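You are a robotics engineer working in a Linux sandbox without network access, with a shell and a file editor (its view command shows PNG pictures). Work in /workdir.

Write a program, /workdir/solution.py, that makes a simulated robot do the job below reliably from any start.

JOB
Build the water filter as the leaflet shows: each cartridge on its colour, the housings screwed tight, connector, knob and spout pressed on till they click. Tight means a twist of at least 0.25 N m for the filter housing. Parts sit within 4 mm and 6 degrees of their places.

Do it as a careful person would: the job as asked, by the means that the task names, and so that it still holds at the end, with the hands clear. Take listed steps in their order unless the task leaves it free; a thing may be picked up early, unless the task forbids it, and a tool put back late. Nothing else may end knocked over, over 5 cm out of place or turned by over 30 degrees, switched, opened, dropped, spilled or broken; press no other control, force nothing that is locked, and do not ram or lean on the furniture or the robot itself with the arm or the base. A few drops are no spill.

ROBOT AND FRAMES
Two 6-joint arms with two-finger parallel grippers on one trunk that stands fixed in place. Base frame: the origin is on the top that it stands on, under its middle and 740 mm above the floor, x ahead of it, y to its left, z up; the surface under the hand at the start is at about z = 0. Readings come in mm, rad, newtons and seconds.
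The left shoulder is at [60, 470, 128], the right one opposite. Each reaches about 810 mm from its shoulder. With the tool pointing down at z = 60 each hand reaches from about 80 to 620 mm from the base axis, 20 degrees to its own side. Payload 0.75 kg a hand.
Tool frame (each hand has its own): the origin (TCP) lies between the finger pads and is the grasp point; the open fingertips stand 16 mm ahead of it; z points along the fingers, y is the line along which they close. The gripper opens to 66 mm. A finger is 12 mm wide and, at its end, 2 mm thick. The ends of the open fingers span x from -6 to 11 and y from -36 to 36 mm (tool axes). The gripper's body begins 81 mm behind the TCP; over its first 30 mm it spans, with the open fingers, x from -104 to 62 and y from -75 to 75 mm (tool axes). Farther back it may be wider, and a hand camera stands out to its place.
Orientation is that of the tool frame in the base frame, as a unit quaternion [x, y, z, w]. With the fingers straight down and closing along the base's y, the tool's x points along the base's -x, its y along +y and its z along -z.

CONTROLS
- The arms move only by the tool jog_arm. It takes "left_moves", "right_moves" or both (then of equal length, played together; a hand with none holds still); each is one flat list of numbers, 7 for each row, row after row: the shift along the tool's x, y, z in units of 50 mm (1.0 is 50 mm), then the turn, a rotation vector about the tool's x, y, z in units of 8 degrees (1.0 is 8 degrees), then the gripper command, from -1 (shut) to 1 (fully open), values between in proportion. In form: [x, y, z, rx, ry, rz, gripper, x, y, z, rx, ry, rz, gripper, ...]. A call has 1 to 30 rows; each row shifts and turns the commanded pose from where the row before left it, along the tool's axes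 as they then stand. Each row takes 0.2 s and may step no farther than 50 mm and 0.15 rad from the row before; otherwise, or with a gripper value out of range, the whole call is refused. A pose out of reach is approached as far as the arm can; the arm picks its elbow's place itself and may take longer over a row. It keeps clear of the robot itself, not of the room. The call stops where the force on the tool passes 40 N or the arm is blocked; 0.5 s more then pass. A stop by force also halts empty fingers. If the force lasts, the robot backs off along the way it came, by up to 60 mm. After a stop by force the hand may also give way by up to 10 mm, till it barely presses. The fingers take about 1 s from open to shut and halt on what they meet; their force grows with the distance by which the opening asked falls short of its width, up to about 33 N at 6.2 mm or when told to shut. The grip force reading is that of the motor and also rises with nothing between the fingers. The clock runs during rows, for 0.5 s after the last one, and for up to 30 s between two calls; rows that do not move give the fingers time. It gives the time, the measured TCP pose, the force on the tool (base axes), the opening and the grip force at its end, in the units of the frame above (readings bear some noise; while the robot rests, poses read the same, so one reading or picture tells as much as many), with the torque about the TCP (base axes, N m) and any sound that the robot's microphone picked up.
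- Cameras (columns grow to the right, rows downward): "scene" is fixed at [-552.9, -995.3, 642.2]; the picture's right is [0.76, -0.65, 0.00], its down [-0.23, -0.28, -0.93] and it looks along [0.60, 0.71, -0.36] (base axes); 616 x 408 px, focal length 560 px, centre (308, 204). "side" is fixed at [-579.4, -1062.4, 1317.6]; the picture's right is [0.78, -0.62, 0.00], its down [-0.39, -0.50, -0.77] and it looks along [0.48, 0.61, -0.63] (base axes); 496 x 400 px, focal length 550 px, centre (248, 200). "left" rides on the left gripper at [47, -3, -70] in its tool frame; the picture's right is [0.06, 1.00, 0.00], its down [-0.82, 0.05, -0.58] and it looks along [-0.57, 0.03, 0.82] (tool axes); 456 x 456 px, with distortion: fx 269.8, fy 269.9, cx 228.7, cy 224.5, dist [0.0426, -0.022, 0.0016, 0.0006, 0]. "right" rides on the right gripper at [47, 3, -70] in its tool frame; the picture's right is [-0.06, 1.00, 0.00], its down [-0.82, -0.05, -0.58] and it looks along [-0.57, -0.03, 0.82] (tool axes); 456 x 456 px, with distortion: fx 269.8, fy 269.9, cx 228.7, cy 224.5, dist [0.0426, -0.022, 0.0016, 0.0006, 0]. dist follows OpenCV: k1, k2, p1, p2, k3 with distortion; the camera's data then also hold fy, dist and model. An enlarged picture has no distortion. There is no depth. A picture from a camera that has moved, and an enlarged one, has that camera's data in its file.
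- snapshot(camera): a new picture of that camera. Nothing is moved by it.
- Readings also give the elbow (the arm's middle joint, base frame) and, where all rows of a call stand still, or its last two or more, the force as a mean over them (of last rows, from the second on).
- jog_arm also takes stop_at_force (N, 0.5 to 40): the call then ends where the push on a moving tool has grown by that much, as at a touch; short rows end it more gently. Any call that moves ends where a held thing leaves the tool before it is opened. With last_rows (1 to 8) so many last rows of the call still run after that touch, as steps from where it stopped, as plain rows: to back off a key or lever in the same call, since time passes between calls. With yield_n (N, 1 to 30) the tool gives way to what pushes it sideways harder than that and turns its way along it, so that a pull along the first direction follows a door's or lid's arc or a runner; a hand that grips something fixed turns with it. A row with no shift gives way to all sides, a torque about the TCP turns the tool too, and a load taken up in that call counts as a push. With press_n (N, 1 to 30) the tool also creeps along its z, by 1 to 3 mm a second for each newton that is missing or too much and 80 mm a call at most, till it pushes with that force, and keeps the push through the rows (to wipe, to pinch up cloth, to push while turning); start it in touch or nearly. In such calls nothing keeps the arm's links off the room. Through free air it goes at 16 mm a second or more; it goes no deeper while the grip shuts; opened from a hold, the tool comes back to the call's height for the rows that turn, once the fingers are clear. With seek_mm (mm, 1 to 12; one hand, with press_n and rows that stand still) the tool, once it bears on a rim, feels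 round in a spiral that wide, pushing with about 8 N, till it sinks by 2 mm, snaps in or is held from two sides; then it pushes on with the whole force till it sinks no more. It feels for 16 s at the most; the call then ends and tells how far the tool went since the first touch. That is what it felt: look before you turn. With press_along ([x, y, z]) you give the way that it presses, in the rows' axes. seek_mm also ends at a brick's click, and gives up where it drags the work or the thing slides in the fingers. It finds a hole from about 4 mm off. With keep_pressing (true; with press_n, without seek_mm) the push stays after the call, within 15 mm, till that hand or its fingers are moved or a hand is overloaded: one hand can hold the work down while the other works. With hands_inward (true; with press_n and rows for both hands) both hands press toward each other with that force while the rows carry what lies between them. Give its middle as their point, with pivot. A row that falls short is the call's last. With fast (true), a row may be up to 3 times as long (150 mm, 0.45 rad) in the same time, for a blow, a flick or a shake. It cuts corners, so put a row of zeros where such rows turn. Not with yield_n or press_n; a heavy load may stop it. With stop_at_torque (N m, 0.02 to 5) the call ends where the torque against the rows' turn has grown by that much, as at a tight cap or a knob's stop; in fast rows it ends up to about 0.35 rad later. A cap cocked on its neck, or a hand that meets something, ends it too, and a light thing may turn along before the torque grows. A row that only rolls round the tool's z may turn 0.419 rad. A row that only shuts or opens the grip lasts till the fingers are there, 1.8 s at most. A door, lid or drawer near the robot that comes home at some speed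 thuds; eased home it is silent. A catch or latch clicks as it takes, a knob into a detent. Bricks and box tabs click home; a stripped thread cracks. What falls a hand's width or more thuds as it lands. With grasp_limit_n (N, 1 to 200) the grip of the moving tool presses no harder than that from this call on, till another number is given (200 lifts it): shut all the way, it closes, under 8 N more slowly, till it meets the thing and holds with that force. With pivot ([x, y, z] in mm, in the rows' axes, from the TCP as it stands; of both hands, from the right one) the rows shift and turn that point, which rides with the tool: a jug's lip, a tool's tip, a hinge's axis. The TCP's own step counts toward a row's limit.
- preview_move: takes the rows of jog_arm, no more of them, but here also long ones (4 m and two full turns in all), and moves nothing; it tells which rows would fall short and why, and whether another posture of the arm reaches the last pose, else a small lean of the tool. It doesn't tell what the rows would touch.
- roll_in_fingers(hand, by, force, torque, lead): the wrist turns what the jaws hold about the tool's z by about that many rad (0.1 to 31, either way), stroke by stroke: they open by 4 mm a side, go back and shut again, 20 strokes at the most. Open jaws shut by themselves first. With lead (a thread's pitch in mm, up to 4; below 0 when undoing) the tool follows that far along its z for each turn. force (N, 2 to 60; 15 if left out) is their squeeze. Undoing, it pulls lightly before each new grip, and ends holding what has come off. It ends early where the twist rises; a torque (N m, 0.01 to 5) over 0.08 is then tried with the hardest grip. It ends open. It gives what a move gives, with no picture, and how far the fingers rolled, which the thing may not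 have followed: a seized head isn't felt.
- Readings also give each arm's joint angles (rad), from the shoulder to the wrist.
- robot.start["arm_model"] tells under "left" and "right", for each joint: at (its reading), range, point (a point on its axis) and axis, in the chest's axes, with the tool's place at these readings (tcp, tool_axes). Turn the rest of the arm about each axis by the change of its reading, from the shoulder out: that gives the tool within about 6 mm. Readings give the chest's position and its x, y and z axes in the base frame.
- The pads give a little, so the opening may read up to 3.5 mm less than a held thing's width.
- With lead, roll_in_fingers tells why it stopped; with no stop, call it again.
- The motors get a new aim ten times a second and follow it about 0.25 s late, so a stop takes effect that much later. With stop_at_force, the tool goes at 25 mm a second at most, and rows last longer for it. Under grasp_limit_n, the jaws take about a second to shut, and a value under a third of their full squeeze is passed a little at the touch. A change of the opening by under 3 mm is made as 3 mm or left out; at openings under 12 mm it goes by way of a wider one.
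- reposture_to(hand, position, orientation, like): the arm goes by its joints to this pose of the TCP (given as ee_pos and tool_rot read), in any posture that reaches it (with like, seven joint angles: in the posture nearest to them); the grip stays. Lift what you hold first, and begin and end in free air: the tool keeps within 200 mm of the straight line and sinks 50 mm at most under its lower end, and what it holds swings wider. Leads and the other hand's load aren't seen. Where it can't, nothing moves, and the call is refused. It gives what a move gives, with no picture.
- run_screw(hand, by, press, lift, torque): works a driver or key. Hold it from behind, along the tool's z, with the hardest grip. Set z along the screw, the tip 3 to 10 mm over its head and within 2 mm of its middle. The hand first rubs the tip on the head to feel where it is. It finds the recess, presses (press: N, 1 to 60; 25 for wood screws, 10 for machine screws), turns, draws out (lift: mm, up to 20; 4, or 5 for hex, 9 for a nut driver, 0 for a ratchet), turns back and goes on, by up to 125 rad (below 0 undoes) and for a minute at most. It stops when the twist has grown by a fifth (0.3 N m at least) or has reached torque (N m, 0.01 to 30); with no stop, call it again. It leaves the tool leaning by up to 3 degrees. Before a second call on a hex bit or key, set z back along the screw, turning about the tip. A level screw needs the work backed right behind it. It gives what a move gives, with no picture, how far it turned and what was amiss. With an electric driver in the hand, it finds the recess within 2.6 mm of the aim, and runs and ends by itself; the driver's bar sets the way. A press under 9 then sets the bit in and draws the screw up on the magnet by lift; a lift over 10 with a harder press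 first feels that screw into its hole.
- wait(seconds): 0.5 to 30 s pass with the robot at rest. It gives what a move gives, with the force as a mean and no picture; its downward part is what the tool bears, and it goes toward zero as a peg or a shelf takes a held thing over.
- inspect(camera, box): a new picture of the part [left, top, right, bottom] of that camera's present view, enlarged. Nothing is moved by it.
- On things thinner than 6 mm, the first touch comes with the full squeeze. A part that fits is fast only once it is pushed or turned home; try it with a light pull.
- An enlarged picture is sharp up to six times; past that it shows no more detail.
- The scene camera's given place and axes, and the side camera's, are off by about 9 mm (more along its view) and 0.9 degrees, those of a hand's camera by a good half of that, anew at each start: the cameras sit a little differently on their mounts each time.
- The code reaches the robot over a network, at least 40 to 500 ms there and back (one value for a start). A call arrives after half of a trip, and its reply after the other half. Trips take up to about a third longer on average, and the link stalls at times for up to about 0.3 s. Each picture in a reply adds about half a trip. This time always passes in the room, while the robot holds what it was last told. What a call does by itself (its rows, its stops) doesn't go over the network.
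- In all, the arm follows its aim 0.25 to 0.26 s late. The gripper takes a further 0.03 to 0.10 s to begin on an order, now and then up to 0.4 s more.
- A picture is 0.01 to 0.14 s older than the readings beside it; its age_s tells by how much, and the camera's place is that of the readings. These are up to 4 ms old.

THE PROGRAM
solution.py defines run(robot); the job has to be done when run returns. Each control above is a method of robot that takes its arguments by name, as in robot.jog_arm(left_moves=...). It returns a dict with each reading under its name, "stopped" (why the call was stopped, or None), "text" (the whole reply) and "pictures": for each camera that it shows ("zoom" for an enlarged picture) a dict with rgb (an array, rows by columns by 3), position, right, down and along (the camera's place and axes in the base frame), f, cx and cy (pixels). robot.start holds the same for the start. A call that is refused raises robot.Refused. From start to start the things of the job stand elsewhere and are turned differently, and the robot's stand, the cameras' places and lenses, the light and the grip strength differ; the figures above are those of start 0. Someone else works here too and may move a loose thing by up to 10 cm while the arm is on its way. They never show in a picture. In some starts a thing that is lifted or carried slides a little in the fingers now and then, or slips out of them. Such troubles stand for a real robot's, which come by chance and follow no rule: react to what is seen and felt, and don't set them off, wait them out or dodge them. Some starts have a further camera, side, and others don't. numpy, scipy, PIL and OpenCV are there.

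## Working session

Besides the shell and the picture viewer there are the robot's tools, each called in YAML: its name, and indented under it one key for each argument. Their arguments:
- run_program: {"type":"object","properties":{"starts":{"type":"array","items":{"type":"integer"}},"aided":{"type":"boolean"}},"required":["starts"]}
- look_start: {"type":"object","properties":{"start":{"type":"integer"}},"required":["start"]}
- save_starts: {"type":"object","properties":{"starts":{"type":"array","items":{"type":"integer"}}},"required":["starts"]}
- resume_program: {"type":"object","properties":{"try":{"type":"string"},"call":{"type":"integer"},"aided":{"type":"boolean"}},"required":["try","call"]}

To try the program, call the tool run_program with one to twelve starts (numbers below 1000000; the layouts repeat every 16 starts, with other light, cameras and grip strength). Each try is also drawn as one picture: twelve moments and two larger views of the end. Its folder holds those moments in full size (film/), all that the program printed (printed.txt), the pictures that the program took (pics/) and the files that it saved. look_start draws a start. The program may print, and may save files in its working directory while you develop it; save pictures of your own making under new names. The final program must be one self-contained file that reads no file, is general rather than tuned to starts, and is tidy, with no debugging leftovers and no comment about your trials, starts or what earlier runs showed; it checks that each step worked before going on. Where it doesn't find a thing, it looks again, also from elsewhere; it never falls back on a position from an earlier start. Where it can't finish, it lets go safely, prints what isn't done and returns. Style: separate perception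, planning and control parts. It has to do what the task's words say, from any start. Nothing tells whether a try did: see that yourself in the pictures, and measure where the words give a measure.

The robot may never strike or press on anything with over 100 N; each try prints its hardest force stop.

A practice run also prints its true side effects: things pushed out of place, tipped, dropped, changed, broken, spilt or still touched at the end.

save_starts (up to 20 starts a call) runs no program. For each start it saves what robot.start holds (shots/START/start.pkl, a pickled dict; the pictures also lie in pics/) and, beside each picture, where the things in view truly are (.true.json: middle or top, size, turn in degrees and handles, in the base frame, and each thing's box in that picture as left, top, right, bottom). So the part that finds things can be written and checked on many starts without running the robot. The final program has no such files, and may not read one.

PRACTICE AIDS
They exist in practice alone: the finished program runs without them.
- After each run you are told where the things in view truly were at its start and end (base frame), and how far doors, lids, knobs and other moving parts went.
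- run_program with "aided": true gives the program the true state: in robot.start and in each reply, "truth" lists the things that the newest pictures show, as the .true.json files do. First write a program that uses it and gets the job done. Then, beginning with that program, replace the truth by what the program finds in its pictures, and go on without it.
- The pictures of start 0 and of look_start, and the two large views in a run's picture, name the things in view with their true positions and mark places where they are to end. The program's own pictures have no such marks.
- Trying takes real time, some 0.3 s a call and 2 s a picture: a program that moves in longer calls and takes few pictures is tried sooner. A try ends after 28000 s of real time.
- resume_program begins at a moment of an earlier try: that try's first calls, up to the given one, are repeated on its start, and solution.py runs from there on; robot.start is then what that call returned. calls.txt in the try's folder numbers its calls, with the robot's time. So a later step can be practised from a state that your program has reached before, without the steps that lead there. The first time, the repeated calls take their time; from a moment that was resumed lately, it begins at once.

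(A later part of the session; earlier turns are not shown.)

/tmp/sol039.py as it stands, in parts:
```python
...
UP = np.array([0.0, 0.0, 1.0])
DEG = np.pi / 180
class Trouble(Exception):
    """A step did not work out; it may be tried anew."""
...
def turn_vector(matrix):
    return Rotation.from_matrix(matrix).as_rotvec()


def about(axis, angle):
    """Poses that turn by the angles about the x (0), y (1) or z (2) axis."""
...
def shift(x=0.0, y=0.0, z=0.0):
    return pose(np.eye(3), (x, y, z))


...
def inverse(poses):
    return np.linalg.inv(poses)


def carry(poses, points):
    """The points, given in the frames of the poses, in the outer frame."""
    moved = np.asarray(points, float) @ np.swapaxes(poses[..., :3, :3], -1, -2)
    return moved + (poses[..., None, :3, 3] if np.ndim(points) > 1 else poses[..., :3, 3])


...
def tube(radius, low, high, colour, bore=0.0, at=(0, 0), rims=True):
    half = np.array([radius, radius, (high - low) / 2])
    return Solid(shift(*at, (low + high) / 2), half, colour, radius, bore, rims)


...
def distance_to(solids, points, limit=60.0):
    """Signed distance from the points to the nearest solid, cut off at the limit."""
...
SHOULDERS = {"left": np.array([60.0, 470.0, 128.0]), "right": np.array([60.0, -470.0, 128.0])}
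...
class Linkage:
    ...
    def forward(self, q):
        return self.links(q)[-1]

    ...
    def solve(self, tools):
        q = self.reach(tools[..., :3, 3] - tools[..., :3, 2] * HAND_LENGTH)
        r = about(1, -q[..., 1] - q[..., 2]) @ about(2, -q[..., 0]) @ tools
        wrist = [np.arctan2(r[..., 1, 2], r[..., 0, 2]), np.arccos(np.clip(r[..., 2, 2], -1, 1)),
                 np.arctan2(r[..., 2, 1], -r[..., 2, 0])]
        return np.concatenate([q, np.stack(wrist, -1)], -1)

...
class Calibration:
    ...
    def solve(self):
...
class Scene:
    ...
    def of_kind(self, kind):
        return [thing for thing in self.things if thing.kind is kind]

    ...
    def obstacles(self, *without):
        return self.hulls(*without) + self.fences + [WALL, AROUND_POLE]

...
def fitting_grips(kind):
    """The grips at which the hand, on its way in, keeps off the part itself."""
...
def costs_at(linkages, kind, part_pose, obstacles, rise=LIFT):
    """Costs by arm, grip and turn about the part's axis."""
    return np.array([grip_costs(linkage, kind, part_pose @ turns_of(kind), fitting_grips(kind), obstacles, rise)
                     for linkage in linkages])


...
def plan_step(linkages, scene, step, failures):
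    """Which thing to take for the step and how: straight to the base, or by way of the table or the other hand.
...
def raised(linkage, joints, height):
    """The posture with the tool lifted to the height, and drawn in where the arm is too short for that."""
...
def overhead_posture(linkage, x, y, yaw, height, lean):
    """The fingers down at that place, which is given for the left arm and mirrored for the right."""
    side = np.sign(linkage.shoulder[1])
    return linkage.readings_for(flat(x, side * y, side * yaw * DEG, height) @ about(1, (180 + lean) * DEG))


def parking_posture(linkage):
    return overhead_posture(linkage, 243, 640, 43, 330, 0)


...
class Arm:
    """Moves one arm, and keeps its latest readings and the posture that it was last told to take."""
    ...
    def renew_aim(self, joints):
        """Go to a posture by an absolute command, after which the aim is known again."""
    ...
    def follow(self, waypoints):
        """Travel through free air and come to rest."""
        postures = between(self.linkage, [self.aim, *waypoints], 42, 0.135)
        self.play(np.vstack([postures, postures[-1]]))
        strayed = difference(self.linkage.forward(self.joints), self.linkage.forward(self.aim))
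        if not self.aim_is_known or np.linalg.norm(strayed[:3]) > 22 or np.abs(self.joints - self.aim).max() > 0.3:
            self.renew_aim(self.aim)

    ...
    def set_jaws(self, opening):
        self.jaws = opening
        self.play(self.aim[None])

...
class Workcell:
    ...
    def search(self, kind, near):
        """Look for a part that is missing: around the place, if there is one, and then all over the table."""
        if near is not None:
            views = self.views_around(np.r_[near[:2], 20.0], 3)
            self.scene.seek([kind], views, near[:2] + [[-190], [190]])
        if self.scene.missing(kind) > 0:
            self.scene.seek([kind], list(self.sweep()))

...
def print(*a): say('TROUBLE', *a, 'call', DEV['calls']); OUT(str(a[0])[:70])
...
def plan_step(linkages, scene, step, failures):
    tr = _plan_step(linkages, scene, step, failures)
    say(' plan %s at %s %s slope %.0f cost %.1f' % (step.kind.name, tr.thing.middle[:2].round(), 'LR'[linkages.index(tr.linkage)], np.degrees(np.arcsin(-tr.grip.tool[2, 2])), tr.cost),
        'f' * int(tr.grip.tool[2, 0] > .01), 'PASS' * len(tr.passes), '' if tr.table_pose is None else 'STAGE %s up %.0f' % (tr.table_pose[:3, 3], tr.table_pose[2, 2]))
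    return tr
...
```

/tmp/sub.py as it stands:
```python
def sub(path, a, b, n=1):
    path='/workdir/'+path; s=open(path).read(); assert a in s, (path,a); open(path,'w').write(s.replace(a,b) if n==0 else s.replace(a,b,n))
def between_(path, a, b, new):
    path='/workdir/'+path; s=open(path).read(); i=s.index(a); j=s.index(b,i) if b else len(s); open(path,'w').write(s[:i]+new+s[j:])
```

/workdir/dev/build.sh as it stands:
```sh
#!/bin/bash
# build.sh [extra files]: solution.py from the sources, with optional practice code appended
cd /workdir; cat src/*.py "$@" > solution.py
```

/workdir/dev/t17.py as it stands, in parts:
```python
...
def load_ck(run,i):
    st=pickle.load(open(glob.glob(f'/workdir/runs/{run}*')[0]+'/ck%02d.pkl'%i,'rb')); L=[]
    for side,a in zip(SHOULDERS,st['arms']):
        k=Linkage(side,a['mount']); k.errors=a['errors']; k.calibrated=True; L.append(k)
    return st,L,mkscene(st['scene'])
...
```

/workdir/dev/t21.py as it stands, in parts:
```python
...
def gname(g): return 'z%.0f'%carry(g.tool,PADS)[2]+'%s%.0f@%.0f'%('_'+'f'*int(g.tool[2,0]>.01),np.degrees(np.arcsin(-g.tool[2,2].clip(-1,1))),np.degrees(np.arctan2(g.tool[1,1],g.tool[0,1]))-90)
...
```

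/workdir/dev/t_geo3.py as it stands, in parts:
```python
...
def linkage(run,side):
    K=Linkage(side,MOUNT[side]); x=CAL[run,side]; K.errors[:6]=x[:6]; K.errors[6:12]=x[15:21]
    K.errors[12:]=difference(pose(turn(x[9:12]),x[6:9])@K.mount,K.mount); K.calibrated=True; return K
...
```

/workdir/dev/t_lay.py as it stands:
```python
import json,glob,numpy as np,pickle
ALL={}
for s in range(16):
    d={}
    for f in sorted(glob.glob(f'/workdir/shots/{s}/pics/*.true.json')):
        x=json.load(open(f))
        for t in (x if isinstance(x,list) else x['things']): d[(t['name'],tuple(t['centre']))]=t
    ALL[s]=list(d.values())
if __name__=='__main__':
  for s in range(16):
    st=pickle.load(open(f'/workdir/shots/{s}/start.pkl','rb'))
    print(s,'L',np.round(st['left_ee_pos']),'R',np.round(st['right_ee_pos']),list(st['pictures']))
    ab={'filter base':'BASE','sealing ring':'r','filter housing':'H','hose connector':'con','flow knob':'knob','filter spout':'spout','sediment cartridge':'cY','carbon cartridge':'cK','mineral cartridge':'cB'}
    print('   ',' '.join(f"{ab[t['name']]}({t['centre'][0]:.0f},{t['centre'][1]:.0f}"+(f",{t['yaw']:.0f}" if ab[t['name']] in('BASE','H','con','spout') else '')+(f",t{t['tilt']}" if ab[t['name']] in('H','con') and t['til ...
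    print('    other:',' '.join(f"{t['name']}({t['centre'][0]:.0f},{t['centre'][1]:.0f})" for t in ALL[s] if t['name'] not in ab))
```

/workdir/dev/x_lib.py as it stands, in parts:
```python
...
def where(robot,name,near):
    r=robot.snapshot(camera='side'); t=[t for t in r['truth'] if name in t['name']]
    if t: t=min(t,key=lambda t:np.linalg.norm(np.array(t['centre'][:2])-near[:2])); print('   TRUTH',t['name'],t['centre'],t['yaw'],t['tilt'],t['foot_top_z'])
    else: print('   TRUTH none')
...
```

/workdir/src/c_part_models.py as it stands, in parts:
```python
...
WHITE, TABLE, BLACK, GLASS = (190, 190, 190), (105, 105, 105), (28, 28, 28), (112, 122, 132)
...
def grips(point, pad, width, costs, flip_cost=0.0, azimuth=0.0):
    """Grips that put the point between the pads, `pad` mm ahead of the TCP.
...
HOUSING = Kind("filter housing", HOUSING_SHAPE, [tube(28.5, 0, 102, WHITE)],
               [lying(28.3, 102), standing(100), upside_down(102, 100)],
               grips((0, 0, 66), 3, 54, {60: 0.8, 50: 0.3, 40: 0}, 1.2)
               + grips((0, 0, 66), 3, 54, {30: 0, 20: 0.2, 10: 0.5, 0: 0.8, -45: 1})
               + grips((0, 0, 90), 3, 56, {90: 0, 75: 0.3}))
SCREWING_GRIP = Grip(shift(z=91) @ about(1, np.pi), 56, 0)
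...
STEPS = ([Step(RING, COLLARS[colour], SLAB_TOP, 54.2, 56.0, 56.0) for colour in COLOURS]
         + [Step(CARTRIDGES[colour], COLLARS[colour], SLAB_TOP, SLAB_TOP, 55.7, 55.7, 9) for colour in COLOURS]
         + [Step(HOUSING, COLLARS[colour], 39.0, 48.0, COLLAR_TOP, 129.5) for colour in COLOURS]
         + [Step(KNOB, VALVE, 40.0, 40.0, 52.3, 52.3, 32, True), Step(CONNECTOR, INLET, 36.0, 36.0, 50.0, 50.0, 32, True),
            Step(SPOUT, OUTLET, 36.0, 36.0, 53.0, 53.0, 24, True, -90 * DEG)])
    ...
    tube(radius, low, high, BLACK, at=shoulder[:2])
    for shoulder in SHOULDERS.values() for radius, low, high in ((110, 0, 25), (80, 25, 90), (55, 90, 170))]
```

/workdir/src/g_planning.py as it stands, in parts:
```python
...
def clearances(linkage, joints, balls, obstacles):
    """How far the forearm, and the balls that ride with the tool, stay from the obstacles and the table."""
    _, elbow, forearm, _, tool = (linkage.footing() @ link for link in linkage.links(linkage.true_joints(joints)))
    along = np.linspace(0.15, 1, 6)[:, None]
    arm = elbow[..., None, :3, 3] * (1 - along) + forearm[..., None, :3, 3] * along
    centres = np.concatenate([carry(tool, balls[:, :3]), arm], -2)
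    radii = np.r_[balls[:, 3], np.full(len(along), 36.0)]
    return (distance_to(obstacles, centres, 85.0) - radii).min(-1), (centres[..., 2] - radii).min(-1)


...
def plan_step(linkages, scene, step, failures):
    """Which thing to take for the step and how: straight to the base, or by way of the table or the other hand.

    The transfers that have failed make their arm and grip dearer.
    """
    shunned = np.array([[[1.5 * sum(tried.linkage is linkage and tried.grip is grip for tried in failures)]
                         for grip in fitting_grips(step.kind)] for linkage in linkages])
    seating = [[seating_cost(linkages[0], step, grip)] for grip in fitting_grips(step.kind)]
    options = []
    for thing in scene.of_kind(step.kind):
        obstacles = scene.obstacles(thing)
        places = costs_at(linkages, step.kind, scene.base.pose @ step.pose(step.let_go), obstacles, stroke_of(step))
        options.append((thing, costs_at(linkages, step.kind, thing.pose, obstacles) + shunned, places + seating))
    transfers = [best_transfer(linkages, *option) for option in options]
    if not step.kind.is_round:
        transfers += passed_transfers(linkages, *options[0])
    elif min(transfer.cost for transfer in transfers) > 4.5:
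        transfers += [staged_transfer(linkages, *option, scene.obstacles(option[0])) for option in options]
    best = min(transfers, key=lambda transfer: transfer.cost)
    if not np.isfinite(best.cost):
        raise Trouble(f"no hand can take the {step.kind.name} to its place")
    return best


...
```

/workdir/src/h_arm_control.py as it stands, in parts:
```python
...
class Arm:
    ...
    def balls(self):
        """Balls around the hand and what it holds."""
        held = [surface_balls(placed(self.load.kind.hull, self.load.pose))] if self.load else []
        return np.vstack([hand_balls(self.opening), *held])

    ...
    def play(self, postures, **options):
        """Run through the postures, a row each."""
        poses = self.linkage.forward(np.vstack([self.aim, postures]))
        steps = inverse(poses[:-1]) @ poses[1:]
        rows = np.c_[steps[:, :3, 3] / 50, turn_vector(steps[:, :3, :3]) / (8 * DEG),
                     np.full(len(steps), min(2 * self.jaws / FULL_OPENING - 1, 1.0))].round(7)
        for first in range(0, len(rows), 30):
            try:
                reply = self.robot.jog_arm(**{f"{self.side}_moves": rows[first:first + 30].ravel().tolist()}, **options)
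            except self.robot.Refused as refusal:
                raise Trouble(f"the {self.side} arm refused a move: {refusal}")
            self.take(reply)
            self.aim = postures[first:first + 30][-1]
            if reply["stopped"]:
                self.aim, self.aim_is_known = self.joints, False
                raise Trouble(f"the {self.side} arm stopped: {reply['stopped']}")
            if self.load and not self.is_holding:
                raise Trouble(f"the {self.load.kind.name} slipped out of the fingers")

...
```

```bash
cd /workdir; cat > /tmp/probe.py <<'E'

import pickle, re, time
def run(robot):
    arms = [Arm(robot, s) for s in SHOULDERS]
    for a in arms: a.linkage.errors[:] = 0
    for a in arms: a.follow([parking_posture(a.linkage)])
    a = arms[0]; L = a.linkage; out = []
    home = overhead_posture(L, 330, 400, 0, 260, 0); a.follow([home]); a.renew_aim(home)
    def limit(ang, z, yaw, g, slope=90):
        d = np.array([np.cos(ang*DEG), np.sin(ang*DEG), 0]); hi = 240
        for step in (9, 1):
            rs = hi - np.arange(19)*step
            path = np.array([shift(*(L.shoulder*[1,1,0] + d*r + z*UP)) @ about(2, (ang+yaw)*DEG) @ about(1, (90+slope)*DEG) for r in rs])
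            q = L.solve(path); up = raised(L, q[0], 260)
            way = np.vstack([np.linspace(a.aim, up, 8)[1:], np.linspace(up, q[0], 4)[1:], q[1:]])
            poses = L.forward(np.vstack([a.aim, way])); steps = inverse(poses[:-1]) @ poses[1:]
            rows = np.c_[steps[:, :3, 3]/50, turn_vector(steps[:, :3, :3])/(8*DEG), np.full(len(steps), g)].round(6)
            try: t = robot.preview_move(left_moves=rows.ravel().tolist())['text']
            except robot.Refused as e: return -1
            m = re.search(r'\(row (\d+): ([^;]*); short by ([\d.]+) mm', t)
            if not m: return -2
            k = int(m.group(1)) - 10
            if k <= 0: return -3
            r = rs[k] + float(m.group(3)); hi = r + 8
        return round(r)
    for op in (66, 20):
        a.set_jaws(op)
        for g in ((1, -1) if op == 66 else (2*op/66-1,)):
            for yaw in (0, 45, 90, 135):
                print('op', op, 'g %.1f' % g, 'yaw', yaw, [limit(-20, z, yaw, g) for z in (15, 30, 45, 60, 75, 90, 105, 120)])
    print('azimuth', [limit(ang, 30, 0, -.4) for ang in range(-120, 91, 15)])
E
dev/build.sh /tmp/probe.py
```

```text
(no output)
```

run_program:
  starts: [0]
  aided: true

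```text
start 0: the program ran to its end; ended at 76 s after 223 calls; force stops 0; side effects: none; picture: runs/043_start0/film.png
truly, at the start (base frame, mm): filter base middle [147.0, 206.0, 29.0], turned 28.0 degrees; sealing ring middle [269.0, 399.0, 17.0], turned -91.0 degrees; sediment cartridge middle [238.0, 536.0, 48.0], turned 106.0 degrees; sealing ring middle [359.0, 397.0, 17.0], turned -91.0 degrees; carbon cartridge middle [190.0, 375.0, 48.0], turned -101.0 degrees; sealing ring middle [449.0, 395.0, 17.0], turned -91.0 degrees; mineral cartridge middle [499.0, 523.0, 48.0], turned 85.0 degrees; filter housing middle [141.0, -276.0, 28.0], turned 56.0 degrees; filter housing middle [233.0, 10.0, 28.0], turned 174.0 degrees; filter housing middle [308.0, -140.0, 28.0], turned 174.0 degrees; hose connector middle [466.0, 70.0, 10.0], turned 80.0 degrees; flow knob middle [130.0, -153.0, 11.0], turned -31.0 degrees; filter spout middle [430.0, -269.0, 85.0], turned -19.0 degrees; valve shroud middle [370.0, -495.0, 14.0], turned -90.0 degrees; valve shroud middle [370.0, -400.0, 14.0], turned -90.0 degrees; blue cross handle middle [265.0, -505.0, 14.0], turned -30.0 degrees
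truly, at the end (base frame, mm): filter base middle [147.0, 206.0, 29.0], turned 28.0 degrees; sealing ring middle [269.0, 399.0, 17.0], turned -91.0 degrees; sediment cartridge middle [238.0, 536.0, 48.0], turned 106.0 degrees; sealing ring middle [359.0, 397.0, 17.0], turned -91.0 degrees; carbon cartridge middle [190.0, 375.0, 48.0], turned -101.0 degrees; sealing ring middle [449.0, 395.0, 17.0], turned -91.0 degrees; mineral cartridge middle [499.0, 523.0, 48.0], turned 85.0 degrees; filter housing middle [141.0, -276.0, 28.0], turned 56.0 degrees; filter housing middle [233.0, 10.0, 28.0], turned 174.0 degrees; filter housing middle [308.0, -140.0, 28.0], turned 174.0 degrees; hose connector middle [466.0, 70.0, 10.0], turned 80.0 degrees; flow knob middle [130.0, -153.0, 11.0], turned -31.0 degrees; filter spout middle [430.0, -269.0, 85.0], turned -19.0 degrees; ribbed board middle [359.0, 397.0, 7.0], turned -91.0 degrees; blue cross handle middle [265.0, -505.0, 14.0], turned -30.0 degrees; valve shroud middle [370.0, -495.0, 14.0], turned -90.0 degrees
op 66 g 1.0 yaw 0 [140, 138, 131, 128, 125, 123, -2, -2]
op 66 g 1.0 yaw 45 [169, 169, 161, 154, 148, 143, 98, -2]
op 66 g 1.0 yaw 90 [177, 175, 174, 168, 161, 155, 106, 99]
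op 66 g 1.0 yaw 135 [176, 176, 171, 163, 154, 145, 98, 91]
op 66 g -1.0 yaw 0 [140, 138, 131, 128, 125, 123, -2, -2]
op 66 g -1.0 yaw 45 [169, 169, 161, 154, 148, 143, 98, -2]
op 66 g -1.0 yaw 90 [177, 175, 174, 168, 161, 155, 106, 99]
op 66 g -1.0 yaw 135 [176, 176, 171, 163, 154, 145, 98, 91]
op 20 g -0.4 yaw 0 [144, 144, 136, 132, 129, 127, -2, -2]
op 20 g -0.4 yaw 45 [159, 159, 151, 144, 138, 132, 83, -2]
op 20 g -0.4 yaw 90 [154, 152, 150, 145, 138, 132, 83, -2]
op 20 g -0.4 yaw 135 [161, 161, 155, 148, 139, 130, 82, -2]
azimuth [141, 141, 139, 135, 141, 144, 144, 143, 139, 144, 144, 145, 141, 134, 140]
```

```bash
cd /workdir; cat > /tmp/e.py <<'E'
exec(open('/tmp/sub.py').read())
sub('src/c_part_models.py','''for radius, low, high in ((110, 0, 25), (80, 25, 90), (55, 90, 170))]''','''for radius, low, high in ((110, 0, 25), (80, 25, 90), (55, 90, 170))]
# The robot keeps its hands out of these, going by its readings.
GUARDED = [tube(120, 0, 89, BLACK, at=shoulder[:2]) for shoulder in SHOULDERS.values()]''')
sub('src/g_planning.py','''    return (distance_to(obstacles, centres, 85.0) - radii).min(-1), (centres[..., 2] - radii).min(-1)
''','''    gaps = (distance_to(obstacles, centres, 85.0) - radii).min(-1)
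    guard = (distance_to(GUARDED, carry(linkage.forward(joints), balls[:, :3]), 85.0) - balls[:, 3]).min(-1)
    return np.minimum(gaps, np.where(guard > 0, guard + 6, guard)), (centres[..., 2] - radii).min(-1)
''')
sub('src/h_arm_control.py','''            if reply["stopped"]:
                self.aim, self.aim_is_known = self.joints, False
                raise Trouble(f"the {self.side} arm stopped: {reply['stopped']}")
''','''            hindrance = reply["stopped"] or next((key for key in reply if "out of reach" in key), None)
            if hindrance:
                self.aim, self.aim_is_known = self.joints, False
                raise Trouble(f"the {self.side} arm stopped: {hindrance}")
''')
E
python3 /tmp/e.py; cat dev/t16.py dev/t21.py dev/t17.py; cat dev/common.py
```

```text
exec(open('t21.py').read())
for s in map(int,sys.argv[1:]):
    d=survey_dir(s)
    if not d: continue
    K,V,B=load_survey(d); S=load_scene(s); S.fence_off(); t=time.time(); out=[]; L=list(K.values())
    if s==10: S.things.append(Thing(HOUSING,flat(274,-211,100*DEG)@HOUSING.rests[0].pose))
    sp=S.of_kind(SPOUT)[0]; T=[x for x in ALL[s] if x['name']=='filter spout'][0]; sp.pose=flat(*sp.pose[:2,3],(T['yaw']-90)*DEG,4)@about(1,2.7*DEG)
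    for i,step in enumerate(STEPS):
        kind=step.kind
        if i not in eval(os.environ.get('ST','range(12)')): S.things.remove(S.of_kind(kind)[0]); S.mount(step,step.home); continue
        for k in range(3):
            try: tr=plan_step(L,S,step,[])
            except Trouble: out.append(kind.name.split()[-1][:3]+':NONE'); tr=Transfer(0,S.of_kind(kind)[0]); break
            out.append('%s:%s%.0f/%.1f'%(kind.name.split()[-1][:3],'LR'[L.index(tr.linkage)]+'f'*int(tr.grip.tool[2,0]>.01),np.degrees(np.arcsin(-tr.grip.tool[2,2])),tr.cost)+('' if tr.table_pose is None else '>(%.0f,%.0f,%.0f)'%(*tr.table_pose[:2,3],tr.table_pose[2,2])))
            if tr.passes:
                load=Load(kind,tr.grip,inverse(tr.grip.tool)); k_=tr.linkage; ob=S.obstacles(tr.thing)
                for on in tr.passes:
                    try: q,t2=plan_meeting(L,k_,load,on,ob)
                    except Trouble as e: out.append(str(e)); break
                    P=k_.true_tool(q)@load.pose; out.append('[%s] =>%s%s/%.1f at %s lean %.0f'%(gname(load.grip),'LR'[L.index(t2.linkage)],gname(t2.grip),t2.cost,carry(P,kind.middle).round(),np.degrees(np.arcsin(P[1,2]))))
                    load=Load(kind,t2.grip,inverse(t2.grip.tool)); k_=t2.linkage
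            if tr.table_pose is None: break
            tr.thing.pose=tr.table_pose
        S.things.remove(tr.thing); S.mount(step,step.home)
    print(s,'%.0fs'%(time.time()-t),' '.join(out),flush=True)
exec(open('common.py').read()); from t_lay import ALL
def prep(s,i):
    K,V,B=load_survey(survey_dir(s)); S=load_scene(s); S.fence_off(); L=list(K.values())
    if s==10: S.things.append(Thing(HOUSING,flat(274,-211,100*DEG)@HOUSING.rests[0].pose))
    sp=S.of_kind(SPOUT)[0]; T=[x for x in ALL[s] if x['name']=='filter spout'][0]; sp.pose=flat(*sp.pose[:2,3],(T['yaw']-90)*DEG,4)@about(1,2.7*DEG)
    for step in STEPS[:i]: S.things.remove(S.of_kind(step.kind)[0]); S.mount(step,step.home)
    return L,S
def gname(g): return 'z%.0f'%carry(g.tool,PADS)[2]+'%s%.0f@%.0f'%('_'+'f'*int(g.tool[2,0]>.01),np.degrees(np.arcsin(-g.tool[2,2].clip(-1,1))),np.degrees(np.arctan2(g.tool[1,1],g.tool[0,1]))-90)
if sys.argv[0].endswith('t21.py'):
  i=int(sys.argv[1]); step=STEPS[i]
  for s in map(int,sys.argv[2:]):
    L,S=prep(s,i); th=S.of_kind(step.kind)[0]; ob=S.obstacles(th); G=fitting_grips(step.kind)
    seat=S.base.pose@step.pose(step.let_go)
    pl=costs_at(L,step.kind,seat,ob,stroke_of(step)).min(2); pk=costs_at(L,step.kind,th.pose,ob).min(2)
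    blind=[not sees_seat(L[0],step,g,step.clear+15) for g in G]
    print(s,'at',th.pose[:2,3].round(),'seat',seat[:2,3].round(),'yaw',round(heading(seat)/DEG))
    for nm,c in (('pick',pk),('place',pl)):
        for a in (0,1): print('  ',nm,'LR'[a],' '.join('%s%s:%.1f'%(gname(g),'!'*b,x) for g,x,b in zip(G,c[a],blind) if np.isfinite(x)))
exec(open('/workdir/dev/replay.py').read())
def load_ck(run,i):
    st=pickle.load(open(glob.glob(f'/workdir/runs/{run}*')[0]+'/ck%02d.pkl'%i,'rb')); L=[]
    for side,a in zip(SHOULDERS,st['arms']):
        k=Linkage(side,a['mount']); k.errors=a['errors']; k.calibrated=True; L.append(k)
    return st,L,mkscene(st['scene'])
if __name__=='__main__' and sys.argv[0].endswith('t17.py'):
    st,L,S=load_ck('036',10); print(st['parked'],[a['aim'] for a in st['arms']])
    tr=plan_step(L,S,STEPS[10],[]); goal=tr.linkage.readings_for(tr.thing.pose@tr.turn@tr.grip.tool@shift(z=-STANDOFF))
    print(goal, L[0].true_tool(goal))
    for k,(a,b) in ((1,(st['arms'][1]['aim'],parking_posture(L[1]))),(0,(st['arms'][0]['aim'],goal))):
        o=1-k; ob=S.obstacles()+arm_hull(L[o],parking_posture(L[o])); balls=hand_balls(66)
        print(k,clearances(L[k],np.array([a,b]),balls,ob),clearances(L[k],np.array([a,b]),hand_balls(37),ob))
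        try: print(len(plan_route(L[k],a,b,balls,ob)))
        except Trouble as e: print(e)
    for h in (0,150,210,280,350,420):
        q=raised(L[0],goal,h); print(h,q,L[0].true_tool(q)[:3,3],np.minimum(*clearances(L[0],between(L[0],[goal,q],18,.14),balls,ob)).round())
        print(np.minimum(*clearances(L[0],between(L[0],[q,raised(L[0],a,h)],18,.14),balls,ob)).round())
import pickle,json,glob,time,os,sys
for f in sorted(glob.glob('/workdir/src/*.py')): exec(compile(open(f).read(),f,'exec'))
np.set_printoptions(precision=2,suppress=True,linewidth=200)
def grid(ims,n,name='/tmp/m.png'):
    ims=list(ims); ims+=[0*ims[0]]*(-len(ims)%n)
    cv2.imwrite(name,np.vstack([np.hstack(ims[i:i+n]) for i in range(0,len(ims),n)])[...,::-1])
def draw(view,solids,M,others=(),scale=1,im=None,mask=False):
    if im is None:
        im=view.rgb.copy()
        if mask: im[~view.clear]=im[~view.clear]//2+np.uint8([0,0,90])
        im=cv2.resize(im,None,fx=scale,fy=scale,interpolation=cv2.INTER_CUBIC)
    E=expected_edges(view,placed(solids,M),list(others))
    if E is not None:
        s=max(1,view.focal[0]/350); off,w=match_edges(view,E,1.5*s)
        for u,r,c in zip(E.pixels,off/s,w):
            cv2.circle(im,tuple(np.int32(((u+.5)*scale-.5)*16)),12,(0,255,0) if abs(r)<1 and c>.3 else (255,0,255),-1,cv2.LINE_AA,4)
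    return im
def loadpic(f):
    p=json.load(open(f[:-4]+'.json')); p['rgb']=cv2.imread(f)[...,::-1].copy(); return p
MOUNT={'left':pose(turn(np.array([-28.05,-26.47,83.67])*DEG),[47.3,-2.8,-70.4]),'right':pose(turn(np.array([-26.86,-28.56,90.25])*DEG),[47.3,2.85,-69.55])}
def load_survey(d):
    D=pickle.load(open(d+'/survey.pkl','rb')); K={}
    for side in SHOULDERS:
        K[side]=Linkage(side,D['mounts'][side]); K[side].errors=D['errors'][side]; K[side].calibrated=True
    return K,[View(p,K[side],j,o) for side,p,j,o in D['log']],D['base']
def survey_dir(s): return ([d for d in sorted(glob.glob(f'../runs/0*_start{s}')) if os.path.exists(d+'/survey.pkl')] or [None])[-1]
KINDS={k.name:k for k in [BASE,RING,BOARD,HOLDER,HOUSING,CONNECTOR,KNOB,SPOUT,LEAFLET,*CARTRIDGES.values()]}
def load_scene(s):
    S=Scene()
    for n,p in pickle.load(open(f'/tmp/scene{s}.pkl','rb')): S.things.append(Thing(KINDS[n],p))
    S.base=S.things[0]; return S
def crop(v,im,p,r,scale):
    c=(v.project(p)*scale).astype(int); c=np.clip(c,0,im.shape[0]); im=cv2.copyMakeBorder(im,r,r,r,r,cv2.BORDER_CONSTANT); return im[c[1]:c[1]+2*r,c[0]:c[0]+2*r]
```

```bash
cd /workdir; cat > /tmp/e.py <<'E'
exec(open('/tmp/sub.py').read())
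sub('src/g_planning.py','np.minimum(gaps, np.where(guard > 0, guard + 6, guard))','np.minimum(gaps, guard)')
sub('src/g_planning.py','''    elif min(transfer.cost for transfer in transfers) > 4.5:
''','''    elif min(transfer.cost for transfer in transfers) > min(places.min() for _, _, places in options) + 4:
''')
E
python3 /tmp/e.py; cd dev; ls /tmp/scene*.pkl | wc -l; (python3 t16.py 0 1 2 3 4 5 6 7 > /tmp/o1.txt 2>&1 &) ; python3 t16.py 8 9 10 11 12 13 14 15; sleep 20; cat /tmp/o1.txt
```

```text
15
8 31s rin:L90/6.3 rin:L90/6.4 rin:L75/7.9 car:L75/0.4 car:L75/0.5 car:R60/0.7 hou:Rf30/0.8 hou:Rf60/3.8 hou:Rf20/0.9 kno:R90/0.9 con:Rf-0/7.1>(410,-120,0) con:L40/1.4 spo:R90/0.3
9 43s rin:L90/6.4 rin:L90/6.5 rin:L90/6.7 car:L90/0.2 car:L90/0.2 car:L90/0.2 hou:Rf30/0.8 hou:R-45/6.2>(346,-154,0) hou:Lf30/0.5 hou:Rf30/4.7 kno:R75/1.8 con:R-0/5.7>(352,-57,0) con:L40/1.3 spo:R90/0.3
10 28s rin:L90/6.3 rin:L90/6.4 rin:L90/6.5 car:L90/0.2 car:L90/0.2 car:L90/0.2 hou:Lf30/0.6 hou:Lf40/2.1 hou:Rf30/0.6 kno:R90/0.9 con:L30/1.9 spo:R90/0.4
11 33s rin:L90/6.4 rin:L90/6.6 rin:L90/6.7 car:L90/0.3 car:L90/0.2 car:L90/0.2 hou:Lf30/0.7 hou:Rf30/0.7 hou:Lf30/0.7 kno:L90/0.9 con:Rf30/5.5 spo:R45/7.4 [z145_45@-180] =>Lz34_30@-90/6.9 at [230. -80. 220.] lean 0
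12 31s rin:L90/6.2 rin:L90/6.3 rin:L90/6.3 car:L90/0.5 car:L90/0.2 car:L90/0.8 hou:L90/0.5 hou:Lf60/2.8 hou:R-45/5.9>(306,90,0) hou:Lf30/0.6 kno:Lf60/3.1 con:Lf40/5.8>(350,115,1) con:L90/2.3 spo:L45/3.5
13 36s rin:L90/6.6 rin:L90/6.8 rin:L75/8.9 car:L90/0.3 car:L90/0.2 car:Lf75/2.4 hou:Rf20/1.0 hou:Rf30/1.9 hou:R-45/9.7>(485,-344,0) hou:Rf30/0.6 kno:R75/2.0 con:Rf-0/6.2>(98,-162,0) con:L30/1.7 spo:R90/0.3
15 30s rin:L90/6.3 rin:L90/6.8 rin:L90/7.0 car:L90/0.2 car:L75/0.5 car:L90/0.2 hou:Rf20/1.4 hou:Rf10/1.8 hou:NONE kno:Lf60/3.1 con:R-0/8.4>(207,-272,0) con:R40/1.3 spo:R15/7.2 [z144_15@-180] =>Lz121_75@0/4.2 at [330.  80. 220.] lean 0
0 36s rin:L90/6.3 rin:L90/6.3 rin:L90/6.4 car:L90/0.4 car:L90/0.3 car:L90/0.2 hou:Rf30/0.7 hou:Rf50/2.8 hou:Rf10/5.5 kno:L75/1.7 con:L-0/20.3>(322,77,0) con:Rf40/4.6>(155,-110,1) con:L75/1.3 spo:R90/7.3 [z155_90@-180] =>Lz64_f30@-210/7.1 at [230. -80. 140.] lean -0
1 28s rin:L90/6.7 rin:L90/6.7 rin:L75/8.1 car:L75/1.2 car:L90/0.2 car:R90/0.2 hou:Rf20/1.0 hou:Rf30/2.5 hou:Rf10/1.1 kno:R90/1.4 con:R30/4.7 spo:R90/0.3
2 24s rin:L90/6.2 rin:L90/6.3 rin:L90/6.4 car:L90/0.4 car:L90/0.2 car:L90/0.3 hou:Lf30/0.8 hou:Lf40/3.9 hou:Rf50/2.6 kno:R90/0.9 con:R-0/7.0>(200,-180,0) con:L40/1.3 spo:Rf75/0.7
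3 32s rin:L90/6.4 rin:L90/6.4 rin:L90/6.6 car:L90/0.2 car:L90/0.2 car:L75/0.4 hou:Lf20/0.9 hou:R10/4.7>(110,-125,1) hou:Lf30/0.8 hou:Rf10/1.9 kno:R90/1.2 con:L20/2.8 spo:R90/0.3
4 43s rin:L90/6.6 rin:L90/6.6 rin:L90/6.7 car:L90/0.2 car:L90/0.2 car:L75/0.5 hou:Rf40/2.2 hou:R30/4.0>(380,160,1) hou:L90/0.5 hou:Rf10/3.6 kno:R90/0.9 con:Rf-0/5.9>(380,-45,0) con:L40/1.4 spo:R90/0.3
5 41s rin:L90/6.3 rin:L90/6.7 rin:L90/6.9 car:L75/0.4 car:L90/0.4 car:L90/0.3 hou:Rf20/0.8 hou:Rf30/0.9 hou:R20/4.5>(350,-65,1) hou:Lf30/0.6 kno:R90/4.1>(335,-5,1) kno:L90/0.9 con:R40/1.5 spo:R75/6.1 [z155_75@-180] =>Lz33_15@-90/6.4 at [230. -80. 220.] lean -0
6 44s rin:L90/6.4 rin:L90/6.5 rin:L90/6.6 car:L90/0.2 car:L90/0.3 car:L75/0.4 hou:Rf30/0.7 hou:R20/4.2>(110,205,1) hou:L90/0.5 hou:Rf20/0.9 kno:R75/2.2 con:R-0/20.5>(98,-177,0) con:L40/1.4 spo:R90/0.7
```

```bash
cd /workdir/dev; cat /tmp/o1.txt | tail -1; python3 - <<'E'
from t_lay import ALL
import numpy as np
for s in range(16):
    for x in ALL[s]:
        c=np.array(x['centre']); r=min(np.hypot(c[0]-60,c[1]-470),np.hypot(c[0]-60,c[1]+470))
        if r<215 and 'handle' not in x['name'] and 'shroud' not in x['name']: print(s,x['name'],c,x['yaw'],round(r))
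E
ls ../runs/039_start47/film | head -20
```

```text
6 44s rin:L90/6.4 rin:L90/6.5 rin:L90/6.6 car:L90/0.2 car:L90/0.3 car:L75/0.4 hou:Rf30/0.7 hou:R20/4.2>(110,205,1) hou:L90/0.5 hou:Rf20/0.9 kno:R75/2.2 con:R-0/20.5>(98,-177,0) con:L40/1.4 spo:R90/0.7
0 sediment cartridge [238. 536.  48.] 106.0 190
0 carbon cartridge [190. 375.  48.] -101.0 161
0 filter housing [ 141. -276.   28.] 56.0 210
1 sealing ring [172. 287.  17.] -105.0 215
1 carbon cartridge [199. 410.  48.] -20.0 151
1 flow knob [ 155. -328.   11.] 45.0 171
2 sealing ring [254. 406.  17.] -91.0 204
2 carbon cartridge [136. 337.  48.] -63.0 153
2 filter housing [  90. -292.   28.] -5.0 181
3 sealing ring [184. 354.  17.] -93.0 170
3 filter housing [ 233. -371.   28.] -117.0 199
4 sealing ring [139. 297.  17.] -90.0 190
4 filter housing [ 243. -390.   28.] 167.0 200
5 sediment cartridge [210. 469.  48.] 15.0 150
5 mineral cartridge [148. 316.  48.] 38.0 177
5 filter housing [ 247. -386.   28.] -150.0 205
6 sediment cartridge [180. 370.  48.] -119.0 156
7 mineral cartridge [239. 400.  48.] -166.0 192
7 flow knob [ 191. -323.   11.] 2.0 197
8 filter housing [ 230. -432.   28.] 90.0 174
9 filter housing [ 164. -336.   28.] 130.0 170
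11 sealing ring [231. 420.  17.] -94.0 178
11 carbon cartridge [243. 506.  48.] -24.0 187
11 mineral cartridge [171. 609.  48.] -3.0 178
12 carbon cartridge [195. 539.  48.] -59.0 152
12 mineral cartridge [182. 399.  48.] 154.0 141
13 carbon cartridge [246. 420.  48.] -170.0 193
13 mineral cartridge [167. 377.  48.] 96.0 142
13 filter housing [ 105. -306.   28.] 20.0 170
13 flow knob [ 232. -443.   11.] 103.0 174
15 sealing ring [195. 366.  17.] -100.0 170
15 filter housing [  96. -317.   28.] -19.0 157
00_0s.png
01_73s.png
02_97s.png
03_164s.png
04_217s.png
05_314s.png
06_388s.png
07_532s.png
08_660s.png
09_903s.png
10_1057s.png
11_1209s.png
```

View /workdir/runs/039_start47/film.png

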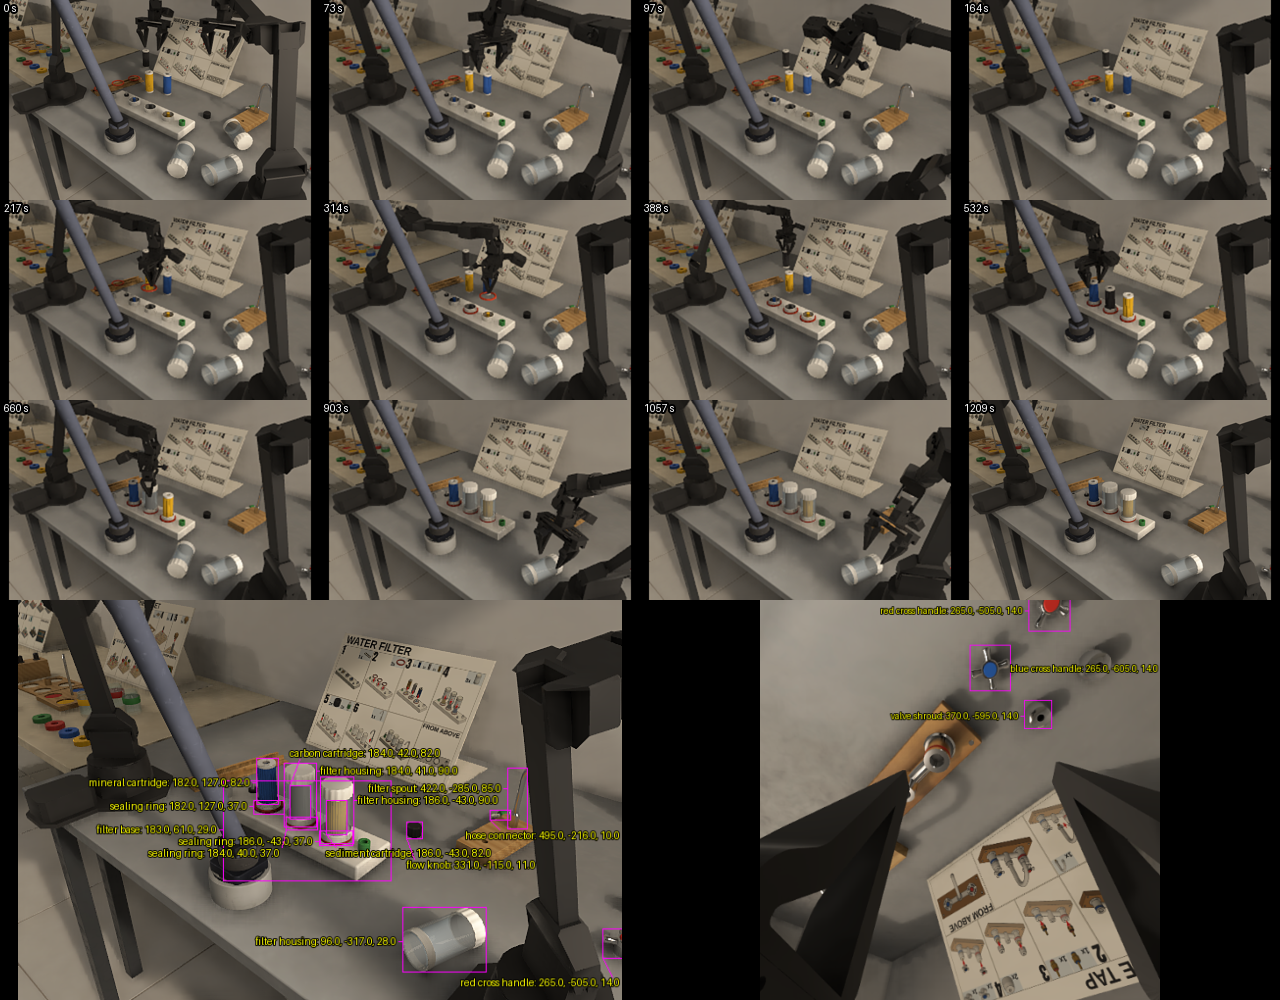

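```bash
cd /workdir; cat > /tmp/e.py <<'E'
exec(open('/tmp/sub.py').read())
sub('src/c_part_models.py','''               + grips((0, 0, 90), 3, 56, {90: 0, 75: 0.3}))''','''               + grips((0, 0, 56), 11, 54, {20: 2.5, 0: 2.5, -20: 2.5})
               + grips((0, 0, 90), 3, 56, {90: 0, 75: 0.3}))''')
E
python3 /tmp/e.py; cd dev; cat > a_tmp.py <<'E'
exec(open('t17.py').read()); exec(open('t21.py').read())
st,L,S=load_ck('039_start47',8)
th=S.of_kind(HOUSING)[0]; print(th.pose)
c=costs_at(L,HOUSING,th.pose,S.obstacles(th))
for g,x in zip(fitting_grips(HOUSING),c[1]): print(gname(g),x.min().round(1),x.argmin())
t=time.time();tr=plan_step(L,S,STEPS[8],[]); print(tr.cost,gname(tr.grip),tr.table_pose,time.time()-t)
E
python3 a_tmp.py
```

```text
[[   0.      0.34    0.94   40.29]
 [  -0.      0.94   -0.34 -301.66]
 [  -1.     -0.      0.     28.14]
 [   0.      0.      0.      1.  ]]
z62_60@0 inf 0
z62_f60@-180 inf 0
z62_50@0 inf 0
z62_f50@-180 inf 0
z63_40@0 inf 0
z63_f40@-180 inf 0
z64_30@0 inf 0
z64_f30@-180 inf 0
z64_20@0 inf 0
z64_f20@-180 inf 0
z65_10@0 inf 0
z65_f10@-180 inf 0
z66_-0@0 inf 0
z66_f-0@-180 inf 0
z70_-45@0 inf 0
z70_f-45@-180 inf 0
z57_20@0 7.3 22
z57_f20@-180 7.3 22
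z56_-0@0 6.8 22
z56_f-0@-180 6.8 22
z55_-20@0 6.9 22
z55_f-20@-180 6.8 22
z85_90@0 inf 0
z85_75@0 inf 0
z85_f75@-180 inf 0
13.701008763202132 z57_20@0 [[  0.  -1.   0. 365.]
 [  1.   0.   0. 145.]
 [  0.   0.   1.   0.]
 [  0.   0.   0.   1.]] 4.319673538208008
```

```bash
cd /workdir; for s in 34 37 42 43 44; do echo == $s; grep -a -B2 "gone from" runs/039_start$s/trace.txt | grep -a "track #" | cut -c1-230; done
```

```text
== 34
== 37
!    track #72 False 0.13/0.21/178 0.14/0.34/151 0.11/0.35/171 d[0. 0. 0.] r[0. 0. 0.] at [380.  -20.   28.5] TRUE [397.   9.  28.] y149 t90 z[-11.0, 66.0]
!    track #134 False 0.66/0.24/54 d[0. 0. 0.] r[0. 0. 0.] at [ 327.3 -315.3  119.7] TRUE [ 322. -324.   85.] y-30 t3 z[4.0, 167.0]
!    track #138 False 0.76/0.20/43 d[0. 0. 0.] r[0. 0. 0.] at [ 327.4 -315.   119.6] TRUE [ 322. -324.   85.] y-30 t3 z[4.0, 167.0]
!    track #142 False 0.73/0.20/43 d[0. 0. 0.] r[0. 0. 0.] at [ 327.5 -315.1  119.7] TRUE [ 322. -324.   85.] y-30 t3 z[4.0, 167.0]
== 42
!    track #73 False 0.47/-0.07/121 0.04/0.19/151 0.08/0.19/174 0.12/0.12/196 d[0. 0. 0.] r[0. 0. 0.] at [ 276.7 -211.    27.7] TRUE [ 274. -211.   28.] y100 t90 z[0.0, 56.0]
!    track #77 False 0.51/-0.07/122 0.05/0.22/162 0.06/0.21/180 0.12/0.18/193 0.14/0.13/164 d[0. 0. 0.] r[0. 0. 0.] at [ 277.  -210.6   27.4] TRUE [ 274. -211.   28.] y100 t90 z[0.0, 56.0]
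!    track #81 False 0.53/-0.07/121 0.05/0.21/158 0.06/0.19/177 0.09/0.17/190 0.15/0.14/160 d[0. 0. 0.] r[0. 0. 0.] at [ 277.2 -210.5   27.3] TRUE [ 274. -211.   28.] y100 t90 z[0.0, 56.0]
!    track #85 False 0.52/-0.08/118 0.04/0.22/170 0.06/0.20/178 0.21/0.19/130 d[0. 0. 0.] r[0. 0. 0.] at [ 277.  -210.4   27.5] TRUE [ 274. -211.   28.] y100 t90 z[0.0, 56.0]
!    track #89 False 0.54/-0.07/116 0.17/0.35/114 0.20/0.33/108 0.15/0.15/127 0.21/0.09/133 d[0. 0. 0.] r[0. 0. 0.] at [ 277.  -210.5   27.5] TRUE [ 274. -211.   28.] y100 t90 z[0.0, 56.0]
!    track #93 False 0.53/-0.09/115 0.17/0.36/114 0.19/0.29/114 0.21/0.21/141 d[0. 0. 0.] r[0. 0. 0.] at [ 277.1 -210.5   27.5] TRUE [ 274. -211.   28.] y100 t90 z[0.0, 56.0]
!    track #97 False 0.50/-0.08/117 0.16/0.35/114 0.18/0.27/130 0.22/0.19/133 d[0. 0. 0.] r[0. 0. 0.] at [ 277.  -210.4   27.4] TRUE [ 274. -211.   28.] y100 t90 z[0.0, 56.0]
== 43
!    track #118 False 0.20/0.47/125 d[0. 0. 0.] r[0. 0. 0.] at [169.9 274.   61.8] TRUE [194. 280.   8.] y-10 t92 z[-4.0, 20.0]
== 44
!    track #100 False 0.75/0.01/80 d[0. 0. 0.] r[0. 0. 0.] at [236.   -4.8 133.7] TRUE [222. -18.  98.] y-31 t2 z[17.0, 179.0]
!    track #102 False 0.22/0.37/113 d[0. 0. 0.] r[0. 0. 0.] at [ 312.6 -199.4   61.8] TRUE [ 326. -251.    8.] y146 t92 z[-4.0, 20.0]
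```

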